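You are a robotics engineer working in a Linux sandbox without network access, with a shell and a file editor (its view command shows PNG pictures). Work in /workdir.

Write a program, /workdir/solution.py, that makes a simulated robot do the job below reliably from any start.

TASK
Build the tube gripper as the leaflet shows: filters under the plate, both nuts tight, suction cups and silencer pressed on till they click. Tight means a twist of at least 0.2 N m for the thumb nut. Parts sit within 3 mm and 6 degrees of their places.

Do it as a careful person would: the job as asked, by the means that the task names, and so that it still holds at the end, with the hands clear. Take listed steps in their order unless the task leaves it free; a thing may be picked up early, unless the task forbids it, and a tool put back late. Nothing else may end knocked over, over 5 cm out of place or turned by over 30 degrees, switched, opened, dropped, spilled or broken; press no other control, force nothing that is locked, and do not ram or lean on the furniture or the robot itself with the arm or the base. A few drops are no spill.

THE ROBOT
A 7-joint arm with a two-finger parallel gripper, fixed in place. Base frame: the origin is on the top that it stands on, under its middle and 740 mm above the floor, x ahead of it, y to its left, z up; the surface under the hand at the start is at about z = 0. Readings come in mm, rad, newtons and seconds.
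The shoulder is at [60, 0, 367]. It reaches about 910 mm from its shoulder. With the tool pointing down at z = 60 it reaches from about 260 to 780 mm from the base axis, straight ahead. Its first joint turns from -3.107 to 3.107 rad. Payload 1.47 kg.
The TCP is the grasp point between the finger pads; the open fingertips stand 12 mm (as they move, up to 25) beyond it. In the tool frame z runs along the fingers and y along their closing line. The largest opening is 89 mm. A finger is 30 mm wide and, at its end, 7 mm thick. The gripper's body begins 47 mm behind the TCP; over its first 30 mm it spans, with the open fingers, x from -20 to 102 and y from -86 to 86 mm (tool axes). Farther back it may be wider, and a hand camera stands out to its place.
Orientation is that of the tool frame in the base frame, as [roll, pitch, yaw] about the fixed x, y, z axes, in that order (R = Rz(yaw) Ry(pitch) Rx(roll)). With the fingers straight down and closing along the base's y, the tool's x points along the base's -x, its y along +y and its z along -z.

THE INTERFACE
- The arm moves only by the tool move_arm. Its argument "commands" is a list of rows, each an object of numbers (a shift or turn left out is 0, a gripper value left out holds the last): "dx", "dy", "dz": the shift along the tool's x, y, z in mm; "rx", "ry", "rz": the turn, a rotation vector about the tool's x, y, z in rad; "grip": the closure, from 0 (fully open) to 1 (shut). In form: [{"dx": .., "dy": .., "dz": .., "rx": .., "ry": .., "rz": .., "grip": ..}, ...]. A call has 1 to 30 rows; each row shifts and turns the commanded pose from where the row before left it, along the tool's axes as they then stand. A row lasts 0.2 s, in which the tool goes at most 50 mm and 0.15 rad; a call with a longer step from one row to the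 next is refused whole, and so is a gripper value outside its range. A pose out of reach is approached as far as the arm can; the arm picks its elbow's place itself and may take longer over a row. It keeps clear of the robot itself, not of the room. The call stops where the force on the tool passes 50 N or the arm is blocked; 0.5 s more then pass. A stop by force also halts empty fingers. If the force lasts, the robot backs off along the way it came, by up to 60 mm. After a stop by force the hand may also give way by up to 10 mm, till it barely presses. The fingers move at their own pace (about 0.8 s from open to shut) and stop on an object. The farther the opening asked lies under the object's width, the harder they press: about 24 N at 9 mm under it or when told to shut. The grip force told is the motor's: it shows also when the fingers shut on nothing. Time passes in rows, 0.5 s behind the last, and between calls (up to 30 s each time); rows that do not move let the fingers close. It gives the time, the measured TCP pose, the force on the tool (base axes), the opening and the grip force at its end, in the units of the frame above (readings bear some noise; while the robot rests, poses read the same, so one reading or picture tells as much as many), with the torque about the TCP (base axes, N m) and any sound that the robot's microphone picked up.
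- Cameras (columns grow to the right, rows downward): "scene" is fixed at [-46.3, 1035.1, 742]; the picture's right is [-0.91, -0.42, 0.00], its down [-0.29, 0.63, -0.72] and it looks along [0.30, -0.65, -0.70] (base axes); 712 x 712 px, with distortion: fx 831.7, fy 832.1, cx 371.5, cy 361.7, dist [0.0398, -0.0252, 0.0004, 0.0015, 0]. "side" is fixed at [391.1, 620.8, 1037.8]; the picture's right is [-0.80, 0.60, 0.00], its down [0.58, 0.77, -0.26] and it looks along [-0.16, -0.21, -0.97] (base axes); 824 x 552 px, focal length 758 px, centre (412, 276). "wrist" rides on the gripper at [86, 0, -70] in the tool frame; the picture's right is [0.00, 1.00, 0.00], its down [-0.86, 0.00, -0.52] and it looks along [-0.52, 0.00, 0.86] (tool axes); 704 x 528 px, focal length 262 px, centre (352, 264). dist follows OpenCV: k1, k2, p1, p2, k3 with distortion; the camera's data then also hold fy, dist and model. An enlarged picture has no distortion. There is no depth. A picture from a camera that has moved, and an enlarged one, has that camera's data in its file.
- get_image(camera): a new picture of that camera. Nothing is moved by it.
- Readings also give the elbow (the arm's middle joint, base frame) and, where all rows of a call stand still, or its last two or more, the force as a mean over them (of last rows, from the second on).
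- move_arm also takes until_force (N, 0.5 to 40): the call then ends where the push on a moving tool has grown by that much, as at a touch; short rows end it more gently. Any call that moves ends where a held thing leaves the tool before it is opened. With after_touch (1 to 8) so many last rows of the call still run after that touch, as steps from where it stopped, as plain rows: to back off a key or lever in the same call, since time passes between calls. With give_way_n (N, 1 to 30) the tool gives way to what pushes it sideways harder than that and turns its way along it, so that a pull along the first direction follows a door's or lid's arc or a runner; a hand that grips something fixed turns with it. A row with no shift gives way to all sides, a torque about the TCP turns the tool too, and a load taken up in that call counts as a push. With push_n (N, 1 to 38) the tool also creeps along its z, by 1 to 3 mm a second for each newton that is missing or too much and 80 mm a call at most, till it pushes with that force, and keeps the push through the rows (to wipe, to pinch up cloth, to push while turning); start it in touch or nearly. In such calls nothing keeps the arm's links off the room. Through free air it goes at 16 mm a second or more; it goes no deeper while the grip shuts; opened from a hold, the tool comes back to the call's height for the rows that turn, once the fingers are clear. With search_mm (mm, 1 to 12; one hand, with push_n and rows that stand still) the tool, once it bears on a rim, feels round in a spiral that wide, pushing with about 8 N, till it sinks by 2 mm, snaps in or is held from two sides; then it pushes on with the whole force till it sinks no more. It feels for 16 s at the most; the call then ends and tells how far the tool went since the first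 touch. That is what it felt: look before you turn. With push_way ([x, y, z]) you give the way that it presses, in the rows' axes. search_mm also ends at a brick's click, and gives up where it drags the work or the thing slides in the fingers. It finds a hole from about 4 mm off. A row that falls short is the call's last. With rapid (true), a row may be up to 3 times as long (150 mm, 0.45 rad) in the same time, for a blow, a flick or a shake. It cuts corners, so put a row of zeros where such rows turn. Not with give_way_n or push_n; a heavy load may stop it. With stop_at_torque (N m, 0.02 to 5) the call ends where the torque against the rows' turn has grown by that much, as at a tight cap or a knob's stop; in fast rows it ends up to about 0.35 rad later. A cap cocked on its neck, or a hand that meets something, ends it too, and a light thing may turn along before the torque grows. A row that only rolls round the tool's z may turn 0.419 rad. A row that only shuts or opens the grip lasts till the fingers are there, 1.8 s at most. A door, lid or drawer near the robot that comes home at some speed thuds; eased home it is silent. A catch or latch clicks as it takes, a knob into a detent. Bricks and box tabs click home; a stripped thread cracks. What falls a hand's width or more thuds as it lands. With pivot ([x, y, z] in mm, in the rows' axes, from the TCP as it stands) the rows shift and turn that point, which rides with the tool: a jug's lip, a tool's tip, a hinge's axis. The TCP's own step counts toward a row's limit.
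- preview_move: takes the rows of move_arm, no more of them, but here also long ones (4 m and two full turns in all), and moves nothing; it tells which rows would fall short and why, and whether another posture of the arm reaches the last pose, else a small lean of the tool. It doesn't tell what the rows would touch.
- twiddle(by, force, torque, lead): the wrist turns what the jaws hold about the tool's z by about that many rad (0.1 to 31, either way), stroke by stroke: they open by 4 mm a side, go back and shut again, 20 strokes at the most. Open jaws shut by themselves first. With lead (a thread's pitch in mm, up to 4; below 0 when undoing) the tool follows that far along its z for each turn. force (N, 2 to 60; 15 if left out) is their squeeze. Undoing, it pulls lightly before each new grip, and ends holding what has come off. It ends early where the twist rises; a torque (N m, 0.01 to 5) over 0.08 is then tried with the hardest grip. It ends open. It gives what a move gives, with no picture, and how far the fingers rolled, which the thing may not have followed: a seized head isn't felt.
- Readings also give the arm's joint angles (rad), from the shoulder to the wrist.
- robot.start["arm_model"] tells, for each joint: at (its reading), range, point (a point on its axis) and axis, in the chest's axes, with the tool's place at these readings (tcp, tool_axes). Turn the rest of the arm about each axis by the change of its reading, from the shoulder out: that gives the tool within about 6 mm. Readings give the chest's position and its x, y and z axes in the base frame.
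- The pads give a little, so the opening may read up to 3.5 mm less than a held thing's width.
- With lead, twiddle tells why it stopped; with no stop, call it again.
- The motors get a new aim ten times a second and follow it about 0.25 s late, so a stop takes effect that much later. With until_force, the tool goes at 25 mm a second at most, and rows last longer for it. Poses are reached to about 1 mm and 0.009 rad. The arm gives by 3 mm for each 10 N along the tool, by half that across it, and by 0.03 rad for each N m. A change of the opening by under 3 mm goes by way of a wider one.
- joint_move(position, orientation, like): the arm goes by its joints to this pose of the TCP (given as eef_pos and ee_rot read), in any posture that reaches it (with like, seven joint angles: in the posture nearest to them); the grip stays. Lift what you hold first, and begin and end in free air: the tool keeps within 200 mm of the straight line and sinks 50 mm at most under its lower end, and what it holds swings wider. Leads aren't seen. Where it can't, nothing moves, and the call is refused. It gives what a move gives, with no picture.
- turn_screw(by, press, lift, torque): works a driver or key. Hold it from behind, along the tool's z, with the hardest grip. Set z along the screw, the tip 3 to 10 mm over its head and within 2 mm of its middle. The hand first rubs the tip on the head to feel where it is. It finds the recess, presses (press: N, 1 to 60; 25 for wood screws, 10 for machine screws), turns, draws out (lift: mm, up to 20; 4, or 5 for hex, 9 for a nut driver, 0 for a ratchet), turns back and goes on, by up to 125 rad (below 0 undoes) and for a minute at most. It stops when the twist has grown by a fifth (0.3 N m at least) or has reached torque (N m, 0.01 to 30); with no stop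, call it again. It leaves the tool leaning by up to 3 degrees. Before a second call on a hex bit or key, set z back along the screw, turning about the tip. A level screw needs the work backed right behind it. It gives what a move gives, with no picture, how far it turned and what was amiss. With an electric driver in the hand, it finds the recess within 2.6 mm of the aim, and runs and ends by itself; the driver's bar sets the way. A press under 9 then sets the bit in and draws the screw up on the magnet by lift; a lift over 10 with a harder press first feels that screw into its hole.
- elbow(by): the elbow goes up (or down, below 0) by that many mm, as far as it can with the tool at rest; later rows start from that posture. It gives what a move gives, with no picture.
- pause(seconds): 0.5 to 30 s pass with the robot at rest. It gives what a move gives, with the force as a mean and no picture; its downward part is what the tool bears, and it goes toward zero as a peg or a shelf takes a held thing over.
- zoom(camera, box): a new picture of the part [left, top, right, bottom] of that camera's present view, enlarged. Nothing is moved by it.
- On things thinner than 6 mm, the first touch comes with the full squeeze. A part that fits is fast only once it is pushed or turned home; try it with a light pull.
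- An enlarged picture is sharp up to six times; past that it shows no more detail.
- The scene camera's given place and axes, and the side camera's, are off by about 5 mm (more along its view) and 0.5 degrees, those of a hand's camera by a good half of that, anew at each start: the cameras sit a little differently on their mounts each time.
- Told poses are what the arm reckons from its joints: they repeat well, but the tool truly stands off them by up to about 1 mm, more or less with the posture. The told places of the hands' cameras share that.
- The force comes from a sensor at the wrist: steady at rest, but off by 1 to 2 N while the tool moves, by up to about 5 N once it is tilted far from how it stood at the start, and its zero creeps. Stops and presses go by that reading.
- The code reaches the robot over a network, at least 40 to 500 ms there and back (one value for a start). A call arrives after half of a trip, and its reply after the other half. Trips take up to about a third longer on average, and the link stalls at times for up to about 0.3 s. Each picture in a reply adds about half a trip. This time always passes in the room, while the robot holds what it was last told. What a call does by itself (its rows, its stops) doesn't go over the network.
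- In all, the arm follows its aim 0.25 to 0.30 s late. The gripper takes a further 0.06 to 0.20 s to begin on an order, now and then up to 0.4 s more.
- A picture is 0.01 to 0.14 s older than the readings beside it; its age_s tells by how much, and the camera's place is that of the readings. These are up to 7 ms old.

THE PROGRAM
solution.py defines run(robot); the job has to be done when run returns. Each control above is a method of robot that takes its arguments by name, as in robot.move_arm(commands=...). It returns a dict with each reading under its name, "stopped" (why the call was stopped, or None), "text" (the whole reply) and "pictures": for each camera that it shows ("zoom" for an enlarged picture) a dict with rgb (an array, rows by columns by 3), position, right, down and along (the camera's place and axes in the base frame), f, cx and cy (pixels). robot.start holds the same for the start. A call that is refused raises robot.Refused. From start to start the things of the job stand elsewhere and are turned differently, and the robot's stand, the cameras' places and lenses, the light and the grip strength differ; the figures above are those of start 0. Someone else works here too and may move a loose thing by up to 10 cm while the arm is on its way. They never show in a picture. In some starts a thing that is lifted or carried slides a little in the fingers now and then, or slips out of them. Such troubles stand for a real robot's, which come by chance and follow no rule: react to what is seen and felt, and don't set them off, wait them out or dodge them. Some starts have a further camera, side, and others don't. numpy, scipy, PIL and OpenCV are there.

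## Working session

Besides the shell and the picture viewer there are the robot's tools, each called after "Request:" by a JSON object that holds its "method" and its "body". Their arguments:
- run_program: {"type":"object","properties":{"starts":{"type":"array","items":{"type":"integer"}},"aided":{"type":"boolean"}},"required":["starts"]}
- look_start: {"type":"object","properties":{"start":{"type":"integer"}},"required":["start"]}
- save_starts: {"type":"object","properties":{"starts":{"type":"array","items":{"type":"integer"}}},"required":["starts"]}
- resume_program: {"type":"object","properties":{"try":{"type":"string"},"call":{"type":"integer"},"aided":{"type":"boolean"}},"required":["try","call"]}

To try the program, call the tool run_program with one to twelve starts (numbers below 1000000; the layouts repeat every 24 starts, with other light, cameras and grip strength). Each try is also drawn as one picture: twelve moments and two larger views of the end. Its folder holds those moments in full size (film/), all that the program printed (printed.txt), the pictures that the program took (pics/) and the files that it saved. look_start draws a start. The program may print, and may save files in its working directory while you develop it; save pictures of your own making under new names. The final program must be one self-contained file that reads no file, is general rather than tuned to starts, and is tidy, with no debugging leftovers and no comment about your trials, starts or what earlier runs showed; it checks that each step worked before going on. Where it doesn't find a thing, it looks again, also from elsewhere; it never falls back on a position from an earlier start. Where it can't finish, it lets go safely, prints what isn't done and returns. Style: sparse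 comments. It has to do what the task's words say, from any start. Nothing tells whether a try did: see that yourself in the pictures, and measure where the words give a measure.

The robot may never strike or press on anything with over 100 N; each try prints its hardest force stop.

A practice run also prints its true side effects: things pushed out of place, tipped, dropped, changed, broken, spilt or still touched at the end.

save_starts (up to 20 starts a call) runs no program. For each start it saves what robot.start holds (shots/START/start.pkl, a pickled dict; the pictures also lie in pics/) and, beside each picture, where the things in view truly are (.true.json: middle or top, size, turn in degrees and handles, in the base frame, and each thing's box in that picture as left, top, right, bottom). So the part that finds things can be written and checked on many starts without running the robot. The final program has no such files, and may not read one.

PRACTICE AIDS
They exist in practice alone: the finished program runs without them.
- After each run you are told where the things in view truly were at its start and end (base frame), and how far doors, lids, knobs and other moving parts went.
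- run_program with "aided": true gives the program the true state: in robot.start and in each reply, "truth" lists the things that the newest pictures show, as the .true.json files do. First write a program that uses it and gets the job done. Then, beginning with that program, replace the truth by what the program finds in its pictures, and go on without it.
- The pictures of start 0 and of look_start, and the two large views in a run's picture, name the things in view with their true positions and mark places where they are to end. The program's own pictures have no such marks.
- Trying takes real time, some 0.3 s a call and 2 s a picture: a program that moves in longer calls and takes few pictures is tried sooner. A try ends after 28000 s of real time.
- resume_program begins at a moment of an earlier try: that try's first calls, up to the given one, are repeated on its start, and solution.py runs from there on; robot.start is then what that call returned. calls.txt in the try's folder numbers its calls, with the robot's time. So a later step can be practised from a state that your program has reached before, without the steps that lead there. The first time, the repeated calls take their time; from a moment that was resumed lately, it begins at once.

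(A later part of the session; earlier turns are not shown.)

```bash
cd /workdir && cat src/10_basics.py src/20_robot.py src/30_bench.py
```

```text
"""Builds the tube gripper: filters, cup plate, thumb nuts, suction cups, silencer. Lengths in mm."""
from contextlib import suppress
from copy import copy
from dataclasses import dataclass
from functools import cached_property, lru_cache
from itertools import chain

import cv2
import numpy as np
from scipy.optimize import least_squares
from scipy.spatial.transform import Rotation

X, Y, Z = np.eye(3)


class Trouble(Exception):
    """A step did not work out."""


class Blocked(Trouble):
    """A step cannot be planned."""


# ---------------------------------------------------------------- poses and solids

def pose(place=(0, 0, 0), axes=np.eye(3)):
    T = np.eye(4)
    T[:3, :3], T[:3, 3] = axes, place
    return T


def turn(vector):
    return Rotation.from_rotvec(vector).as_matrix()


def turn_of(axes):
    return Rotation.from_matrix(axes).as_rotvec()


def put(T, points):
    """Points moved by a pose, or by each of a stack of poses."""
    points = np.asarray(points, float)
    shift = T[..., None, :3, 3] if points.ndim > 1 else T[..., :3, 3]
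    return points @ np.swapaxes(T[..., :3, :3], -1, -2) + shift


def shifted(T, by):
    return pose(T[:3, 3] + by, T[:3, :3])


def nudged(T, steps):
    """Pose T shifted and turned about its origin by each step [x, y, z, rx, ry, rz]."""
    out = np.zeros(steps.shape[:-1] + (4, 4))
    out[..., :3, :3] = turn(steps[..., 3:]) @ T[:3, :3]
    out[..., :3, 3] = T[:3, 3] + steps[..., :3]
    out[..., 3, 3] = 1
    return out


def unit(v):
    return v / (np.linalg.norm(v, axis=-1, keepdims=True) + 1e-12)


def dot(a, b):
    return (a * b).sum(-1)


def angle_between(a, b):
    return np.arccos(np.clip(dot(unit(a), unit(b)), -1, 1))


def swing(a, b):
    """The least turn that takes direction a to direction b."""
    across = np.cross(a, b)
    if np.linalg.norm(across) < 1e-9:
        across = np.cross(a, X if abs(a[0]) < 0.9 else Y)
    return turn(unit(across) * angle_between(a, b))


def grid(*axes):
    return np.stack(np.meshgrid(*axes, indexing='ij'), -1).reshape(-1, len(axes)).astype(float)


def span(a, b, step):
    return np.linspace(a, b, int(np.ceil(abs(b - a) / step)) + 1)


def ring(radius, z, count, x=0, y=0):
    a = np.arange(count) * 2 * np.pi / count
    return np.column_stack([x + radius * np.cos(a), y + radius * np.sin(a), np.full(count, z)])


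def patch(x0, x1, y0, y1, z, step=6):
    return grid(span(x0, x1, step), span(y0, y1, step), [z])


def circle(radius, z, count, x=0, y=0, facing=1):
    """An edge on a level face, as its points, their normals within the face, and the way the face looks."""
    return ring(radius, z, count, x, y), ring(1, 0, count), facing * Z


def line(a, b, count):
    return np.linspace(a, b, count), np.tile(unit(np.cross(Z, np.subtract(b, a))), (count, 1)), Z


@dataclass
class Solid:
    """A box, or with round set a cylinder along its z."""
    frame: np.ndarray
    half: np.ndarray
    round: bool = False
    colour: str = ''

    def moved(self, T):
        return Solid(T @ self.frame, self.half, self.round, self.colour)

    def local(self, points):
        return (points - self.frame[:3, 3]) @ self.frame[:3, :3]

    def distance(self, points):
        q = np.abs(self.local(points))
        if self.round:
            sides = [np.hypot(q[..., 0], q[..., 1]) - self.half[0], q[..., 2] - self.half[2]]
        else:
            sides = [q[..., k] - self.half[k] for k in range(3)]
        return np.sqrt(sum(np.maximum(s, 0) ** 2 for s in sides)) + np.minimum(np.maximum.reduce(sides), 0)

    def crossed(self, eye, points):
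        """Whether the lines from the eye to the points pass through the bounding box."""
        a = self.local(eye)
        way = self.local(points) - a + 1e-9
        near, far = (-np.sign(way) * self.half - a) / way, (np.sign(way) * self.half - a) / way
        return np.maximum(near.max(-1), 0) < np.minimum(far.min(-1), 1)

    def skin(self, step):
        if self.round:
            return put(self.frame, np.vstack([ring(self.half[0], z, 16) for z in span(-self.half[2], self.half[2], step)]))
        points = grid(*[span(-h, h, step) for h in self.half])
        return put(self.frame, points[(np.abs(points) > self.half - 1e-6).any(1)])


def box(x0, x1, y0, y1, z0, z1, colour=''):
    low, high = np.array([x0, y0, z0], float), np.array([x1, y1, z1], float)
    return Solid(pose((low + high) / 2), np.abs(high - low) / 2, False, colour)


def rod(x, y, radius, z0, z1, colour=''):
    return Solid(pose([x, y, (z0 + z1) / 2]), np.array([radius, radius, (z1 - z0) / 2]), True, colour)


def moved(solids, T):
    return [s.moved(T) for s in solids]


def hidden(solids, eye, points):
    out = np.zeros(points.shape[:-1], bool)
    for solid in solids:
        out |= solid.crossed(eye, points)
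    return out


def gaps(solids, points, most=30.0):
    """Each point's distance from the nearest solid, up to most."""
    flat = points.reshape(-1, 3)
    out = np.full(len(flat), most, float)
    columns = np.ascontiguousarray(flat.T)
    low, high = columns.min(1), columns.max(1)
    for solid in solids:
        middle, size = solid.frame[:3, 3], np.abs(solid.frame[:3, :3]) @ solid.half + most
        if (middle + size < low).any() or (middle - size > high).any():
            continue
        near = np.flatnonzero(np.all([np.abs(c - m) < s for c, m, s in zip(columns, middle, size)], 0))
        out[near] = np.minimum(out[near], solid.distance(flat[near]))
    return out.reshape(points.shape[:-1])


def cheapest(prior, penalty, batch=40):
    """The index and cost of the least prior + penalty; penalties are worked out only where needed."""
    order = np.argsort(prior)[:np.isfinite(prior).sum()]
    best, least = None, np.inf
    for chunk in np.split(order, range(batch, len(order), batch)):
        if not len(chunk) or prior[chunk[0]] >= least:
            break
        cost = prior[chunk] + penalty(chunk)
        if cost.min() < least:
            best, least = chunk[cost.argmin()], cost.min()
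    return best, least


# ---------------------------------------------------------------- the robot

SHOULDER = np.array([60.0, 0, 367])
UPPER_ARM, UPPER_ARM_BEND, FOREARM, FOREARM_BEND = 297.7, 0.1773, 351.2, 0.2225
CAMERA = pose([86, 0, -70], np.array([[0, 1, 0], [-0.8575, 0, -0.5145], [-0.5145, 0, 0.8575]]).T)
WIDEST = 88.8
STAND_OFF = 45
MAST = np.array([-103.0, 184])
STAND = [box(-140, 133, -127, 218, 62, 101, 'dark'), rod(0, 0, 118, 0, 62, 'dark'), rod(60, 0, 68, 100, 440),
         box(-55, 0, -40, 40, 100, 165), rod(*MAST, 45, 100, 1200, 'dark')]
DOWN = np.diag([1.0, -1, -1])


def tip_depth(opening):
    """How far the fingertips stand beyond the TCP."""
    return np.sqrt(57 ** 2 - ((opening - 17) / 2) ** 2) - 32.4


def finger_solids(opening):
    h, t = opening / 2, tip_depth(opening)
    return [box(x0, x1, side * y0, side * y1, z0, z1, 'dark') for side in (-1, 1) for x0, x1, y0, y1, z0, z1 in (
        (-16, 16, h, h + 7.5, t - 40, t), (-8.5, 8.5, h + 7.5, h + 14.5, t - 40, t - 6.5))]


def body_solids(opening):
    h, t = opening / 2, tip_depth(opening)
    links = [box(x0, x1, side * y0, side * y1, z0, z1, 'dark') for side in (-1, 1) for x0, x1, y0, y1, z0, z1 in (
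        (-14.5, 14.5, h + 2, h + 17.5, t - 53, t - 40), (-9, 9, h + 2, h + 50, t - 85, t - 53))]
    return links + [box(-21, 29, -52, 52, -80, -48), box(-37, 37, -52, 52, -155, -80),
                    box(-56, -33, -25, 25, -120, -82), box(-48, 48, -48, 48, -290, -155)]


@lru_cache(None)
def hand_skin(opening):
    """Points on the hand, and the extra room that each one wants."""
    camera = [box(74, 109, -13, 13, -100, -66), box(36, 74, -6, 6, -130, -95)]
    fine = np.vstack([s.skin(5) for s in finger_solids(opening)])
    fine = fine[(fine[:, 2] > tip_depth(opening) - 12) | (np.arange(len(fine)) % 3 == 0)]
    coarse = np.vstack([s.skin(14 if s.frame[2, 3] > -90 else 30) for s in body_solids(opening) + camera])
    return np.vstack([fine, coarse]), np.r_[np.zeros(len(fine)), np.clip(-coarse[:, 2] / 12, 2, 10)]


def bearing(place):
    return np.arctan2(place[..., 1], place[..., 0] - SHOULDER[0])


def reach_of(place):
    return np.hypot(place[..., 1], place[..., 0] - SHOULDER[0])


def turned(a, b, about):
    return np.arctan2(dot(np.cross(a, b), about), dot(a, b))


def posture(tools):
    """The joint angles that reach each pose with the elbow up, and their cost (infinite out of reach)."""
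    along = tools[..., :3, 2]
    flange = tools[..., :3, 3] - 247 * along - SHOULDER
    offset = unit(np.cross(along, np.cross(Z, flange)))
    for _ in range(8):
        wrist = flange - 76 * offset
        stretch = np.linalg.norm(wrist, axis=-1, keepdims=True)
        side = unit(np.cross(Z, wrist))
        rise = np.arccos(np.clip((UPPER_ARM ** 2 + stretch ** 2 - FOREARM ** 2) / (2 * UPPER_ARM * stretch), -1, 1))
        elbow = UPPER_ARM * (np.cos(rise) * unit(wrist) + np.sin(rise) * np.cross(unit(wrist), side))
        forearm = unit(wrist - elbow)
        forearm = np.cos(FOREARM_BEND) * forearm + np.sin(FOREARM_BEND) * np.cross(side, forearm)
        hinge = unit(np.cross(forearm, along))
        hinge *= np.where(dot(hinge, side) < 0, -1, 1)[..., None]
        offset = unit(offset + np.cross(along, hinge))
    lift = turned(Z, elbow, side) - UPPER_ARM_BEND
    joints = np.stack([np.arctan2(wrist[..., 1], wrist[..., 0]), lift, 0 * lift,
                       (turned(Z, forearm, side) - lift) % (2 * np.pi), turned(side, hinge, forearm),
                       turned(forearm, along, hinge), turned(offset, tools[..., :3, 0], along)], -1)
    fold, twist, bend, roll = joints[..., 3], np.abs(joints[..., 4]), joints[..., 5], np.abs(joints[..., 6])
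    stretch, reach = stretch[..., 0], np.hypot(wrist[..., 0], wrist[..., 1])
    cost = (np.maximum(roll - 2, 0) + 2 * np.maximum(twist - 0.6, 0) + 4 * np.maximum(0.35 - bend, 0)
            + np.maximum(stretch - 620, 0) / 15 + 5 * np.maximum(fold - 2.85, 0))
    able = (roll < 2.85) & (twist < 1.3) & (bend > 0.1) & (stretch < 644) & (fold < 3.05) & (reach > 110)
    return joints, np.where(able, cost, np.inf)


def arm_places(joints):
    """The tool's pose and points along the middle of the links, for each row of joint angles."""
    axes = [turn(np.outer(angles, axis)) for angles, axis in zip(joints.T, (Z, Y, Z, Y, Z, Y, Z))]
    upper = axes[0] @ axes[1] @ axes[2]
    elbow = SHOULDER + upper @ [52.5, 0, 293]
    wrist = elbow + upper @ axes[3] @ [-77.5, 0, 342.5]
    hand = upper @ axes[3] @ axes[4] @ axes[5]
    tools = np.tile(np.eye(4), (len(joints), 1, 1))
    tools[:, :3, :3], tools[:, :3, 3] = hand @ axes[6] @ turn(np.pi * Z), wrist + hand @ [-76, 0, 247]
    links = [(SHOULDER + elbow) / 2] + [elbow + k * (wrist - elbow) for k in np.linspace(0, 1, 6)]
    return tools, np.stack(links, 1)


def facing_down(places, spins, leans):
    """Tool poses whose x is spun from the outward direction, and that lean outward."""
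    out = turn(np.outer(bearing(places) + 0 * spins, Z))
    tools = np.tile(np.eye(4), (len(spins), 1, 1))
    tools[:, :3, :3], tools[:, :3, 3] = out @ turn(np.outer(-leans, Y)) @ turn(np.outer(spins, Z)) @ DOWN, places
    return tools


class Arm:
    def __init__(self, robot):
        self.robot, self.clicks = robot, 0
        self.note(robot.start)

    def note(self, reply):
        self.tool = pose(reply['eef_pos'], Rotation.from_euler('xyz', reply['ee_rot']).as_matrix())
        self.opening, self.joints = reply['gripper_width'], np.array(reply['joint angles'])
        self.clicks += any(word in str(reply.get('heard')) for word in ('snap', 'click'))
        self.reply = reply
        return reply

    def check(self):
        if self.reply['stopped']:
            raise Trouble('the arm was stopped: ' + self.reply['stopped'])

    def rows(self, way, step):
        rows, last = [], self.tool
        for tool in way:
            shift, spin = tool[:3, 3] - last[:3, 3], turn_of(last[:3, :3].T @ tool[:3, :3])
            count = int(np.ceil(max(np.linalg.norm(shift) / step, np.linalg.norm(spin) / 0.145, 1)))
            for k in range(count):
                axes = last[:3, :3] @ turn(spin * k / count)
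                rows.append(dict(zip(('dx', 'dy', 'dz', 'rx', 'ry', 'rz'), (np.r_[shift @ axes, spin] / count).tolist())))
            last = tool
        return rows

    def move(self, rows, **options):
        return self.note(self.robot.move_arm(commands=rows, **options))

    def follow(self, way, step=48, opening=None):
        """Goes through the poses, comes to rest, and then sets the fingers."""
        rows = self.rows(way, step) + [{} if opening is None else {'grip': 1 - opening / WIDEST}]
        for k in range(0, len(rows), 30):
            self.move(rows[k:k + 30])
            self.check()

    def settle(self, tool):
        for _ in range(3):
            off = np.linalg.norm(tool[:3, 3] - self.tool[:3, 3])
            if off < 0.5 and np.linalg.norm(turn_of(tool[:3, :3].T @ self.tool[:3, :3])) < 0.005:
                return
            self.follow([tool], 20)
        if np.linalg.norm(tool[:3, 3] - self.tool[:3, 3]) > 3:
            raise Trouble('a pose is out of reach')

    def feel(self, tool, force, step=5):
        """Goes toward the pose till it touches; whether it did."""
        distance = np.linalg.norm(tool[:3, 3] - self.tool[:3, 3])
        return bool(self.move(self.rows([tool], max(step, distance / 28))[:30], until_force=force)['stopped'])

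    def open(self, opening):
        self.move([{'grip': 1 - opening / WIDEST}])

    def sweep(self, start, goal, tool=None):
        """Goes straight by the joints, in halves where one move would bulge, sink or be refused."""
        halfway = (start + goal) / 2
        first, middle, last = arm_places(np.array([start, halfway, goal]))[0]
        bulge, short = (middle - (first + last) / 2)[:3, 3], np.abs(goal - start).max() < 0.2
        tool = last if tool is None else tool
        if short or np.linalg.norm(bulge) < 140 and bulge[2] > -30:
            try:
                orientation = Rotation.from_matrix(tool[:3, :3]).as_euler('xyz')
                self.note(self.robot.joint_move(position=tool[:3, 3].tolist(), orientation=orientation.tolist(), like=goal.tolist()))
                return self.check()
            except self.robot.Refused:
                if short:
                    return self.follow([tool])
        self.sweep(start, halfway)
        self.sweep(halfway, goal, tool)


# ---------------------------------------------------------------- the kit

BODY_TOP = 54
BOARD = box(-361, -161, -97, 63, 0, 6, 'white')
REST = box(169, 387, -121, -33, 0, 6, 'dark')
FIXTURES = [
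    box(-117, 117, -28, 28, 32, BODY_TOP, 'white'), rod(0, 0, 31, 8, 32), box(-75, 75, -55, 55, 0, 8, 'dark'),
    rod(-100, 0, 4, BODY_TOP, 84), rod(100, 0, 4, BODY_TOP, 84),
    box(-85, -35, 28, 70, 20, 32), rod(-60, 56, 7.5, 32, 44, 'blue'),
    BOARD, *[rod(x, y, 3, 6, 12) for x in (-317, -261, -206) for y in (33, -17, -68)], rod(-261, -68, 7, 6, 19),
    REST, box(198, 208, -115, -39, 6, 18, 'dark'), box(348, 358, -115, -39, 6, 18, 'dark')]
ROOM = [box(-2000, 2000, -2000, 2000, -100, 0), box(-900, -670, -900, 900, 0, 900), box(-900, 900, -700, -440, 0, 900)]
LEAFLET = [box(-210, 210, -90, 0, 0, 297, 'white').moved(pose([0, 97, 0], turn(0.44 * X)))]
PARCEL = [box(-175, 175, -97, 97, 0, 70, 'bronze')]


class Round:
    """A part that is round about its z, with its middle at the origin.

    Each of its grips, best first, is a height on its axis and how far the fingertips reach beyond that point.
    Each mark is a ring on an end face (height, radius) that has the part's colour (1) or not (-1).
    """
    spins, shifts = np.arange(24) * np.pi / 12, (0, -5, 5, -9, 9, -12, 12)

    def __init__(self, name, colour, circles, stack, grips, faces, marks=(), rolls=(0,)):
        self.name, self.colour, self.grips, self.rolls = name, colour, grips, rolls
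        self.circles = np.array(circles, float)
        self.solids = [rod(0, 0, r, z0, z1, colour) for r, z0, z1 in stack]
        self.height, self.radius = 2 * stack[-1][2], max(r for r, _, _ in stack)
        self.size = np.hypot(self.radius, self.height / 2)
        wide = self.circles[self.circles[:, 1] > self.radius - 0.3, 0]
        self.flanks = wide if len(wide) > 2 else span(wide[0] + 1.5, wide[1] - 1.5, 3.5)
        self.core = np.vstack([ring(0.8 * r, z, 6) for z, r in circles])
        self.marks = [(ring(r, z, 12), np.sign(z) * Z, sign) for z, r, sign in marks]
        self.lines = [circle(r, z, 24, facing=np.sign(z)) for z, r in faces]
        self.skin = np.vstack([ring(r, z, 12) for r, z0, z1 in stack for z in (z0, z1)])

    def outline(self, T, eye):
        """Points on the outline as the eye sees it, their outward normals, and which of them count."""
        middle, axis = T[:, None, :3, 3], T[:, None, :3, 2]
        sight = unit(middle - eye)
        across = unit(np.cross(axis, sight))
        plane = ring(1, 0, 36)
        normals = unit(plane[:, :1] * across * (np.abs(dot(axis, sight))[..., None] + 0.1) + plane[:, 1:2] * np.cross(sight, across))
        rise = dot(normals, axis)[..., None]
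        furthest = (rise * self.circles[:, 0] + np.sqrt(np.maximum(1 - rise ** 2, 0)) * self.circles[:, 1]).argmax(-1)
        z, r = self.circles[furthest, :1], self.circles[furthest, 1:]
        points = [middle + z * axis + r * unit(normals - rise * axis)]
        points += [middle + self.flanks[:, None] * axis + side * self.radius * across for side in (-1, 1)]
        normals = [normals] + [np.broadcast_to(side * across, points[1].shape) for side in (-1, 1)]
        points = np.concatenate(points, 1)
        return points, np.concatenate(normals, 1), np.ones(points.shape[:2], bool)


class Plate:
    """The cup plate, with the middle of its slab at the origin."""
    name, colour, height, radius, size = 'cup plate', 'white', 14, 28, 120
    grips = [(0, 4.5), (0, 2.5), (0, 0.5)]
    spins, rolls, shifts = np.array([0, np.pi]), (0, -0.08, 0.08, -0.16, 0.16), (0, -12, 12, -24, 24)
    half = np.array([117, 28, 7.0])
    nipples = grid([-50, 0, 50], [-17, 17], [7])

    def __init__(self):
        self.solids = [Solid(pose(), self.half, colour='white')]
        self.solids += [rod(x, y, r, z, z + h) for x, y, z in self.nipples for r, h in ((8, 5), (3.3, 14))]
        self.core = patch(-110, 110, -22, 22, 7, 15)
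        self.marks = [(np.vstack([ring(2, 7, 4, x) for x in (-100, 100)]), Z, -1)]
        self.lines = [circle(4.6, 7, 20, x) for x in (-100, 100)] + [circle(1.5, 21, 8, x, y) for x, y, _ in self.nipples]
        self.skin = self.solids[0].skin(14)
        self.edges = []
        for k, along in ((0, 1), (1, 0)):
            for side, level in grid([-1, 1], [-1, 1]):
                for step in span(4 - self.half[along], self.half[along] - 4, 6 if k == 0 else 10):
                    out, way = side * np.eye(3)[k], np.eye(3)[along]
                    self.edges.append((out * self.half + level * Z * self.half + step * way, out, level * Z, way))
        self.edges = np.moveaxis(np.array(self.edges), 1, 0)

    def outline(self, T, eye):
        points = put(T, self.edges[0])
        wall, lid, way = (v @ np.swapaxes(T[:, :3, :3], 1, 2) for v in self.edges[1:])
        normals = unit(np.cross(way, points - eye))
        normals *= np.sign(dot(normals, wall + lid))[..., None]
        return points, normals, (dot(wall, eye - points) > 0) != (dot(lid, eye - points) > 0)


FILTER = Round('filter', 'bronze', [(-11, 6.7), (-9.8, 7.9), (9.8, 7.9), (11, 6.7)], [(8, -11, 11)],
               grips=[(5.5, 6.5), (5.5, 4.5), (5.5, 2), (8, 1.5)], faces=[(-11, 6.7), (11, 6.7)], rolls=(0, np.pi))
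NUT = Round('thumb nut', 'dark', [(-2.5, 13.65), (7, 13.65), (7.5, 13.1)], [(8.6, -7.5, -2.5), (13.8, -2.5, 7.5)],
            grips=[(2.5, 6), (2.5, 4), (2.5, 2.5), (2.5, 0.5)], faces=[(7.5, 13.1), (7.5, 6.55), (7.5, 4.3)],
            marks=[(7.5, 5.4, -1), (7.5, 8, 1), (-7.5, 7.5, -1)])
CUP = Round('suction cup', 'blue', [(-12.5, 7.55), (-1, 10.9), (4.5, 11), (11.5, 11.1), (12.5, 11.05)],
            [(7.5, -12.5, -3), (11, -3, 12.5)],
            grips=[(4, 7.5), (4, 5), (4, 2.5), (6.5, 2), (0, 3)], faces=[(12.5, 11.05), (8.2, 1.95)])
SILENCER = Round('silencer', 'dark', [(-21, 2.5), (-11, 7), (-10, 7.75), (20, 7.8), (21, 7)], [(3.5, -21, -11), (8, -11, 21)],
                 grips=[(10, 11), (10, 6), (3, 5), (3, 2.5)], faces=[(21, 7)])
PLATE = Plate()
SHAPES = [FILTER, PLATE, NUT, CUP, SILENCER]
BODY_LINES = [
    *[line([-112, y, BODY_TOP], [112, y, BODY_TOP], 36) for y in (-28, 28)],
    *[line([x, -24, BODY_TOP], [x, 24, BODY_TOP], 12) for x in (-117, 117)],
    *[circle(8.7, BODY_TOP, 32, x) for x in (-50, 0, 50)], circle(7.5, 44, 16, -60, 56), circle(5.7, 44, 16, -60, 56)]


@dataclass(eq=False)
class Seat:
    """Where a part goes. It meets its mate entry above that place, and may be let go up to slack above it."""
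    shape: object
    place: tuple
    entry: float
    slack: float
    force: float
    clicks: bool = False


SEATS = [*[Seat(FILTER, (x, 0, 51), 14, 8, 4) for x in (-50, 0, 50)],
         Seat(PLATE, (0, 0, 61), 30, 0, 10),
         *[Seat(NUT, (x, 0, 75.5), 16, 9, 4) for x in (-100, 100)],
         *[Seat(CUP, (x, y, 86), 8.5, 0, 10, True) for y in (-17, 17) for x in (-50, 0, 50)],
         Seat(SILENCER, (-60, 56, 55), 10, 0, 15, True)]
STROKE = 2.8  # rad
TIGHT = 0.2  # N m
```

```bash
cd /workdir && cat src/40_vision.py src/50_fit.py
```

```text
# ---------------------------------------------------------------- pictures

def ramp(value, off, on):
    return np.clip((value - off) / (on - off), 0, 1)


def log_colour(rgb):
    return np.log(cv2.GaussianBlur(rgb.astype(np.float32), (0, 0), 0.8) + 4)


def mat_colour(rgb):
    """The green bench mat's colour in a wide picture: the yardstick for all other colours."""
    log = log_colour(rgb).reshape(-1, 3)
    return np.median(log[log[:, 1] - (log[:, 0] + log[:, 2]) / 2 > 0.2], 0)


class Picture:
    def __init__(self, data, mat, hand=(), mount=np.zeros(6)):
        self.rgb, self.mat, self.hand = data['rgb'], mat, list(hand)
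        self.told = pose(data['position'], np.column_stack([data['right'], data['down'], data['along']]))
        self.f = np.array([data['f'], data.get('fy', data['f'])])
        self.middle = np.array([data['cx'], data['cy']]) - 0.5
        self.bulge = data.get('dist', (0, 0))
        self.size = np.array(self.rgb.shape[1::-1])
        self.remount(mount)

    def remount(self, mount):
        camera = self.told @ pose(mount[:3], turn(mount[3:]))
        self.mount, self.eye, self.axes = mount, camera[:3, 3], camera[:3, :3]

    def moved(self, T):
        other = copy(self)
        other.told, other.hand = T @ self.told, moved(self.hand, T)
        other.remount(self.mount)
        return other

    @cached_property
    def colours(self):
        """For each colour, how surely each pixel has it."""
        log = log_colour(self.rgb) - self.mat
        light, red, blue = log[..., 1], log[..., 0] - log[..., 1] - 0.33, log[..., 2] - log[..., 1] - 0.19
        green = ramp(red + blue, -0.16, -0.32) * ramp(np.maximum(red, blue), 0.1, 0) * ramp(light, -2.1, -1.7)
        plain = (1 - green) * np.maximum(ramp(np.abs(red - blue), 0.5, 0.3), ramp(log.max(-1), -1.2, -1.6))
        return dict(green=green, dark=plain * ramp(light, 0.2, -0.6), grey=plain * ramp(light, -1.1, -0.7),
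                    white=plain * ramp(light, -0.3, 0.3),
                    blue=ramp(blue - red, 0.45, 0.85) * ramp(blue, 0.25, 0.55), bronze=ramp(red - blue, 0.4, 0.8))

    @cached_property
    def smooth(self):
        return cv2.GaussianBlur(np.sqrt(self.rgb.astype(np.float32) + 4) * 16, (0, 0), 1.0)

    def project(self, points):
        seen = (points - self.eye) @ self.axes
        flat = seen[..., :2] / np.maximum(seen[..., 2:], 1)
        if self.bulge[0]:
            r2 = np.minimum((flat ** 2).sum(-1, keepdims=True), 1)
            flat = flat * (1 + self.bulge[0] * r2 + self.bulge[1] * r2 ** 2)
        return flat * self.f + self.middle

    def sample(self, image, pixels):
        flat = pixels.reshape(-1, 2).astype(np.float32)
        padded = np.pad(flat, ((0, -len(flat) % 256), (0, 0))).reshape(-1, 256, 2)
        values = cv2.remap(image.astype(np.float32, copy=False), padded, None, cv2.INTER_LINEAR)
        return values.reshape(-1, *image.shape[2:])[:len(flat)].reshape(pixels.shape[:-1] + image.shape[2:])

    def read(self, image, points):
        return self.sample(image, self.project(points))

    def vote(self, colour, points):
        return 2 * self.read(self.colours[colour], points) - 1

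    def sees(self, points, solids=()):
        pixels = self.project(points)
        inside = (pixels > 2).all(-1) & (pixels < self.size - 3).all(-1)
        inside[inside] = ~hidden([*self.hand, *solids], self.eye, points[inside])
        return inside


def fused(pictures, colour, points, solids=()):
    """How far the pictures that see each point agree on its colour, from -1 to 1."""
    total, count = 0, 0.4
    for picture in pictures:
        seen = picture.sees(points, solids)
        total, count = total + seen * picture.vote(colour, points), count + seen
    return total / count


def top_of(solid, inset=3):
    (x, y, z), (a, b, c) = solid.frame[:3, 3], solid.half
    return patch(x - a + inset, x + a - inset, y - b + inset, y + b - inset, z + c)


def round_about(solid):
    points = top_of(solid, -30) * [1, 1, 0]
    return points[solid.distance(points) > 8]


def best_match(pictures, marks, reach, turns, middle=np.zeros(3), cell=5):
    """The place and turn on the bench at which groups of points (colour, weight, points) show their colours best."""
    size = int(max(np.abs(points[:, :2]).sum(1).max() for _, _, points in marks) / cell) + 1
    line = np.arange(-reach // cell - size, reach // cell + size + 1) * cell
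    levels = {(colour, points[0, 2]) for colour, _, points in marks}
    maps = {(colour, z): fused(pictures, colour, grid(line, line, [z]) + middle).reshape(len(line), -1).astype(np.float32)
            for colour, z in levels}
    found = []
    for angle in turns:
        kernels = {key: np.zeros((2 * size + 1,) * 2, np.float32) for key in maps}
        for colour, weight, points in marks:
            cells = np.round((points @ turn(angle * Z).T)[:, :2] / cell).astype(int) + size
            np.add.at(kernels[colour, points[0, 2]], tuple(cells.T), weight / len(points))
        score = sum(cv2.matchTemplate(maps[key], kernels[key], cv2.TM_CCORR) for key in maps)
        i, j = np.unravel_index(score.argmax(), score.shape)
        found.append((score[i, j], pose(middle + [line[i + size], line[j + size], 0], turn(angle * Z))))
    score, T = max(found, key=lambda f: f[0])
    return T, score / sum(abs(weight) for _, weight, _ in marks)


STATION_MARKS = [
    ('white', 1, top_of(BOARD)), ('green', 1, round_about(BOARD)), ('grey', 1, top_of(FIXTURES[0])),
    ('green', -0.5, top_of(REST) * [1, 1, 0]), ('green', 0.5, round_about(REST)),
    ('green', 0.5, patch(-110, 110, 100, 130, 0)), ('green', 0.5, patch(-110, 110, -130, -100, 0))]
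LEAFLET_MARKS = [
    ('green', 1, patch(-230, 230, 101, 125, 0)), ('green', -1, patch(-205, 205, 70, 93, 0)),
    ('grey', 1, patch(-205, 205, 70, 75, 50)), ('grey', -0.2, patch(216, 240, 70, 75, 50)),
    ('grey', -0.2, patch(-240, -216, 70, 75, 50))]
BUSH_MARKS = [('dark', 1, ring(10, 15, 32)), ('dark', -1, ring(5.4, 15, 24))]
PARCEL_MARKS = [
    ('bronze', 1, patch(-155, 155, -80, 80, 55)), ('bronze', 1, patch(-155, 155, 60, 82, 0)),
    ('green', 1, patch(-170, 170, 90, 112, 0)), ('bronze', -0.2, patch(168, 190, -80, 80, 55)),
    ('bronze', -0.2, patch(-190, -168, -80, 80, 55))]


# ---------------------------------------------------------------- fitting shapes to pictures

def search(score, start, spread, count=500, rounds=6):
    """The best-scoring pose about start, by ever narrower clouds of guesses."""
    rng, best = np.random.default_rng(0), np.zeros((1, 6))
    for k in range(rounds):
        width = 0.55 ** k
        steps = best[rng.integers(len(best), size=count)] + rng.normal(size=(count, 6)) * spread * width
        steps[:len(best)] = best
        scores = score(nudged(start, steps), width)
        best = steps[np.argsort(-scores)[:count // 40]]
    return nudged(start, best[0]), scores.max()


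def unexplained(picture, colour, solids):
    """Per pixel 1 for the colour, -1 for another, and 0 where a known thing accounts for it."""
    known = np.zeros(picture.rgb.shape[:2], np.uint8)
    for solid in [*picture.hand, *solids]:
        if solid.colour == colour:
            points = solid.skin(60)
            points = points[(points - picture.eye) @ picture.axes[:, 2] > 20]
            if len(points):
                cv2.fillConvexPoly(known, cv2.convexHull(picture.project(points).astype(np.int32)), 1)
    return np.minimum(2 * picture.colours[colour] - 1, 1 - cv2.dilate(known, np.ones((3, 3))).astype(np.float32))


def evidence(picture, shape, middle, solids):
    """As unexplained, and 0 too where something stands in front of the shape."""
    cells = grid(np.arange(2, picture.size[1], 4), np.arange(2, picture.size[0], 4))[:, ::-1]
    rays = unit(np.column_stack([(cells - picture.middle) / picture.f, np.ones(len(cells))])) @ picture.axes.T
    depth = np.linalg.norm(middle - picture.eye) - shape.size
    near = [s for s in [*picture.hand, *solids] if s.distance(np.linspace(picture.eye, middle, 20)).min() < 2 * shape.size]
    covered = hidden(near, picture.eye, picture.eye + depth * rays).reshape(-1, len(range(2, picture.size[0], 4)))
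    return unexplained(picture, shape.colour, solids) * (1 - cv2.resize(covered.astype(np.float32), tuple(picture.size)))


def shows(picture, shape, T, solids, gap=1.6):
    """The share of the shape's outline that the picture has at pose T; None if it can't tell."""
    points, normals, counts = (v[0] for v in shape.outline(T[None], picture.eye))
    inner = picture.vote(shape.colour, points - gap * normals)
    outer = picture.read(unexplained(picture, shape.colour, solids), points + gap * normals)
    clear = counts & (np.abs(outer) > 0.05) & picture.sees(points - gap * normals + 2 * unit(picture.eye - points), solids)
    return ramp(inner - outer, 0.2, 0.8)[clear].mean() if clear.sum() > 0.25 * counts.sum() else None


def shares(pictures, shape, T, solids):
    """What shows gives for the pictures that can tell."""
    return [share for share in (shows(p, shape, T, solids, 1.8) for p in pictures) if share is not None] or [0]


def agreement(shape, pictures, maps, T, gap):
    """How well each pose explains the pictures, up to 1: the colour within the outline and none just outside."""
    total = 0
    for picture, image in zip(pictures, maps):
        points, normals, counts = shape.outline(T, picture.eye)
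        step = picture.read(image, points - gap * normals) - picture.read(image, points + gap * normals)
        score, weight = (step * counts).sum(1) / counts.sum(1) + 0.6 * picture.read(image, put(T, shape.core)).mean(1), 2.6
        for mark, facing, sign in shape.marks:
            shown = 0.6 * (dot(T[:, :3, :3] @ facing, unit(picture.eye - T[:, :3, 3])) > 0.2)
            score, weight = score + shown * sign * picture.vote(shape.colour, put(T, mark)).mean(1), weight + shown
        total = total + score / weight
    return total / len(pictures)


def snap(picture, points, normals, reach, inside=None):
    """The edges in the picture within reach (mm) of model edges: pixels, normals, and which were found."""
    pixels = picture.project(points)
    along = unit(picture.project(points + 0.1 * np.cross(normals, points - picture.eye) / 200) - pixels)
    across = along[:, ::-1] * [1, -1]
    across *= np.sign(dot(across, picture.project(points + 0.1 * normals) - pixels))[:, None]
    reach = max(reach * picture.f[0] / np.linalg.norm(points - picture.eye, axis=1).mean(), 1.5)
    steps = np.arange(-np.ceil(reach) - 2, np.ceil(reach) + 2.1, 0.5)
    probes = pixels[:, None] + steps[:, None] * across[:, None]
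    profile = sum(picture.sample(picture.smooth, probes + k * along[:, None]) for k in (-1.5, 0, 1.5)) / 3
    slope = np.linalg.norm(np.gradient(profile, axis=1), axis=2) * 2
    merit = np.minimum(slope, 12 + 0.2 * slope) * np.exp(-(steps / reach) ** 2)
    if inside is not None:
        drop = picture.sample(inside, probes - 3 * across[:, None]) - picture.sample(inside, probes + 3 * across[:, None])
        merit *= ramp(drop, 0.3, 1.2)
    merit = merit[:, 1:-1] * (slope[:, 1:-1] >= slope[:, 2:]) * (slope[:, 1:-1] > slope[:, :-2])
    rows, peak = np.arange(len(points)), merit.argmax(1) + 1
    before, top, after = (slope[rows, peak + k] for k in (-1, 0, 1))
    offset = steps[peak] + np.clip(0.25 * (before - after) / np.minimum(before - 2 * top + after, -1e-6), -0.5, 0.5)
    return pixels + offset[:, None] * across, across, (merit.max(1) > 0.5) & (top > 2.5)


def face_lines(lines, T, eye):
    shown = [(put(T, p), n @ T[:3, :3].T) for p, n, facing in lines if dot(T[:3, :3] @ facing, unit(eye - T[:3, 3])) > 0.3]
    if not shown:
        return np.zeros((0, 3)), np.zeros((0, 3))
    points, normals = map(np.vstack, zip(*shown))
    along = np.cross(T[:3, 2], normals)
    seen = unit(np.cross(along, points - eye))
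    return points, seen * np.sign(dot(seen, normals))[:, None]


def match_edges(picture, T, points, normals, reach, solids, inside=None):
    """Model points (in the frame T) with the picture's edges that go with them."""
    seen = picture.sees(points + 2 * unit(picture.eye - points), solids)
    if not seen.any():
        return np.zeros((0, 3)), np.zeros((0, 2)), np.zeros((0, 2))
    pixels, across, found = snap(picture, points[seen], normals[seen], reach, inside)
    return put(np.linalg.inv(T), points[seen][found]), pixels[found], across[found]


def misses(picture, T, match):
    """How far, in mm, the model's edges stand from the picture's."""
    points = put(T, match[0])
    return dot(picture.project(points) - match[1], match[2]) * ((points - picture.eye) @ picture.axes[:, 2]) / picture.f[0]


def tamed(errors, scale=0.25):
    return np.sign(errors) * np.sqrt(np.log1p((errors / scale) ** 2))


def refine(shape, pictures, maps, prior, doubt, solids):
    """The pose within about doubt of prior that lays the shape's edges on the pictures'."""
    T = prior
    for reach in (1.6, 1.0, 0.7):
        matches = []
        for picture, image in zip(pictures, maps):
            points, normals, counts = (v[0] for v in shape.outline(T[None], picture.eye))
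            matches.append((picture, match_edges(picture, T, points[counts], normals[counts], reach, solids, image)))
            matches.append((picture, match_edges(picture, T, *face_lines(shape.lines, T, picture.eye), reach, solids)))

        def errors(step):
            U = nudged(T, step)
            off = np.r_[U[:3, 3] - prior[:3, 3], turn_of(U[:3, :3] @ prior[:3, :3].T)]
            return np.concatenate([tamed(misses(p, U, m), reach / 3) for p, m in matches] + [off / doubt])

        T = nudged(T, least_squares(errors, np.zeros(6), x_scale=[1, 1, 1, 0.02, 0.02, 0.02], max_nfev=15).x)
    return T


def rough_fit(shape, pictures, maps, starts, spread, count=500, gap=0.7):
    def score(T, width):
        return agreement(shape, pictures, maps, T, gap + 3 * width)

    return max((search(score, start, spread, count) for start in starts), key=lambda found: found[1])


def contrast(picture, points, normals, gap, most):
    """How much the picture changes across edges, up to 1."""
    inner, outer = (picture.read(picture.smooth, points + side * gap * normals) for side in (-1, 1))
    change = np.linalg.norm(inner - outer, axis=-1)
    return change / (change + most)


def sharpness(shape, pictures, T, solids):
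    """How clearly the pictures have edges where the shape has, whatever their colours; up to 1."""
    total, count = 0, 4
    for picture in pictures:
        points, normals, counts = (v[0] for v in shape.outline(T[None], picture.eye))
        rim, across = face_lines(shape.lines, T, picture.eye)
        points, normals = np.vstack([points[counts], rim]), np.vstack([normals[counts], across])
        seen = picture.sees(points + 2 * unit(picture.eye - points), solids)
        total, count = total + contrast(picture, points, normals, 0.5, 25)[seen].sum(), count + seen.sum()
    return total / count


def fit(shape, pictures, starts, spread, solids):
    """The shape's pose in the pictures, sought about each of the starts, and its quality, up to 1."""
    maps = [evidence(p, shape, starts[0][:3, 3], solids) for p in pictures]

    def finish(T):
        T = refine(shape, pictures, maps, T, np.array(spread) / 3 + 0.003, solids)
        skin = put(T, shape.skin)
        sunk_or_afloat = np.clip(max(-skin[:, 2].min(), gaps(solids, skin).min() - 1) - 1.5, 0, 6)
        quality = 0.4 * agreement(shape, pictures, maps, T[None], 1.0)[0] + 0.6 * sharpness(shape, pictures, T, solids)
        return T, quality - 0.025 * sunk_or_afloat + 0.02 * (T[2, 2] > 0.99)

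    found = sorted((rough_fit(shape, pictures, maps, [start], spread) for start in starts), key=lambda f: -f[1])
    return max((finish(T) for T, _ in found[:5]), key=lambda f: f[1])


def fit_held(shape, picture, T, solids):
    """A held part's pose in the tool's frame, where it was at T unless it has slid between the pads."""
    maps = [evidence(picture, shape, T[:3, 3], solids)]
    rim, across = face_lines(shape.lines, T, picture.eye)
    points, _, counts = (v[0] for v in shape.outline(T[None], picture.eye))
    points, rim = np.vstack([points, rim]), put(np.linalg.inv(T), rim)
    usable = np.r_[counts, np.ones(len(rim), bool)] & picture.sees(points + 2 * unit(picture.eye - points), solids)
    usable &= np.abs(points[:, 1]) < (np.inf if shape is PLATE else shape.radius - 1)

    def score(U, width):
        points, normals, _ = shape.outline(U, picture.eye)
        points, normals = np.hstack([points, put(U, rim)]), np.hstack([normals, np.tile(across, (len(U), 1, 1))])
        sharp = contrast(picture, points[:, usable], normals[:, usable], 0.2 + shape.size / 250 + 1.5 * width, 25).mean(1)
        return sharp + width * agreement(shape, [picture], maps, U, 0.7 + 3 * width)

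    if usable.sum() < 12:
        log('held scores none')
        return T
    stayed = refine(shape, [picture], maps, T, np.array([0.4, 0.3, 0.4, 0.01, 0.02, 0.01]), solids)
    slid = max((search(score, T, [3.5, 0.5, 3.5, 0.005, spin, 0.005], 800, 7) for spin in (0.02, 0.15)), key=lambda found: found[1])[0]
    slid = refine(shape, [picture], maps, slid, np.array([1, 0.3, 1, 0.01, 0.03, 0.01]), solids)
    scores = score(np.array([stayed, slid]), 0)
    log('held scores', (scores * 100).round(), brief(stayed), brief(slid))
    return slid if scores[1] > 1.25 * scores[0] else stayed


def calibrate(pictures, station):
    """The station's pose and the hand camera's place on its mount, from views of the bare body."""
    def crispness(picture, T, gap):
        points, normals = (np.vstack([edge[k] for edge in BODY_LINES]) for k in (0, 1))
        return contrast(picture, put(T, points), normals @ np.swapaxes(T[:, :3, :3], 1, 2), gap, 40).mean(1)

    def station_at(x):
        return nudged(station, np.r_[x[6:8], 0, 0, 0, x[8]])

    def errors(x):
        for picture in pictures:
            picture.remount(x[:6])
        return np.concatenate([tamed(misses(p, station_at(x), m)) for p, m in zip(pictures, matches)] + [x[:3] / 2, x[3:6] / 0.004])

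    poses = [search(lambda T, width: crispness(p, T, 0.6 + 4 * width), station, [7, 7, 3, 0, 0, 0.025], 900)[0] for p in pictures]
    x = np.zeros(9)
    for reach in (1.5, 1.5, 1.0, 0.7):
        matches = [match_edges(p, T, *face_lines(BODY_LINES, T, p.eye), reach, ()) for p, T in zip(pictures, poses)]
        x = least_squares(errors, x, x_scale=[1, 1, 1, 0.004, 0.004, 0.004, 1, 1, 0.01]).x
        poses = [station_at(x)] * len(pictures)
    errors(x)
    close = [(np.abs(misses(p, poses[0], m)) < 0.4).sum() for p, m in zip(pictures, matches)]
    return poses[0], x[:6], min(close) / sum(len(edge[0]) for edge in BODY_LINES)
```

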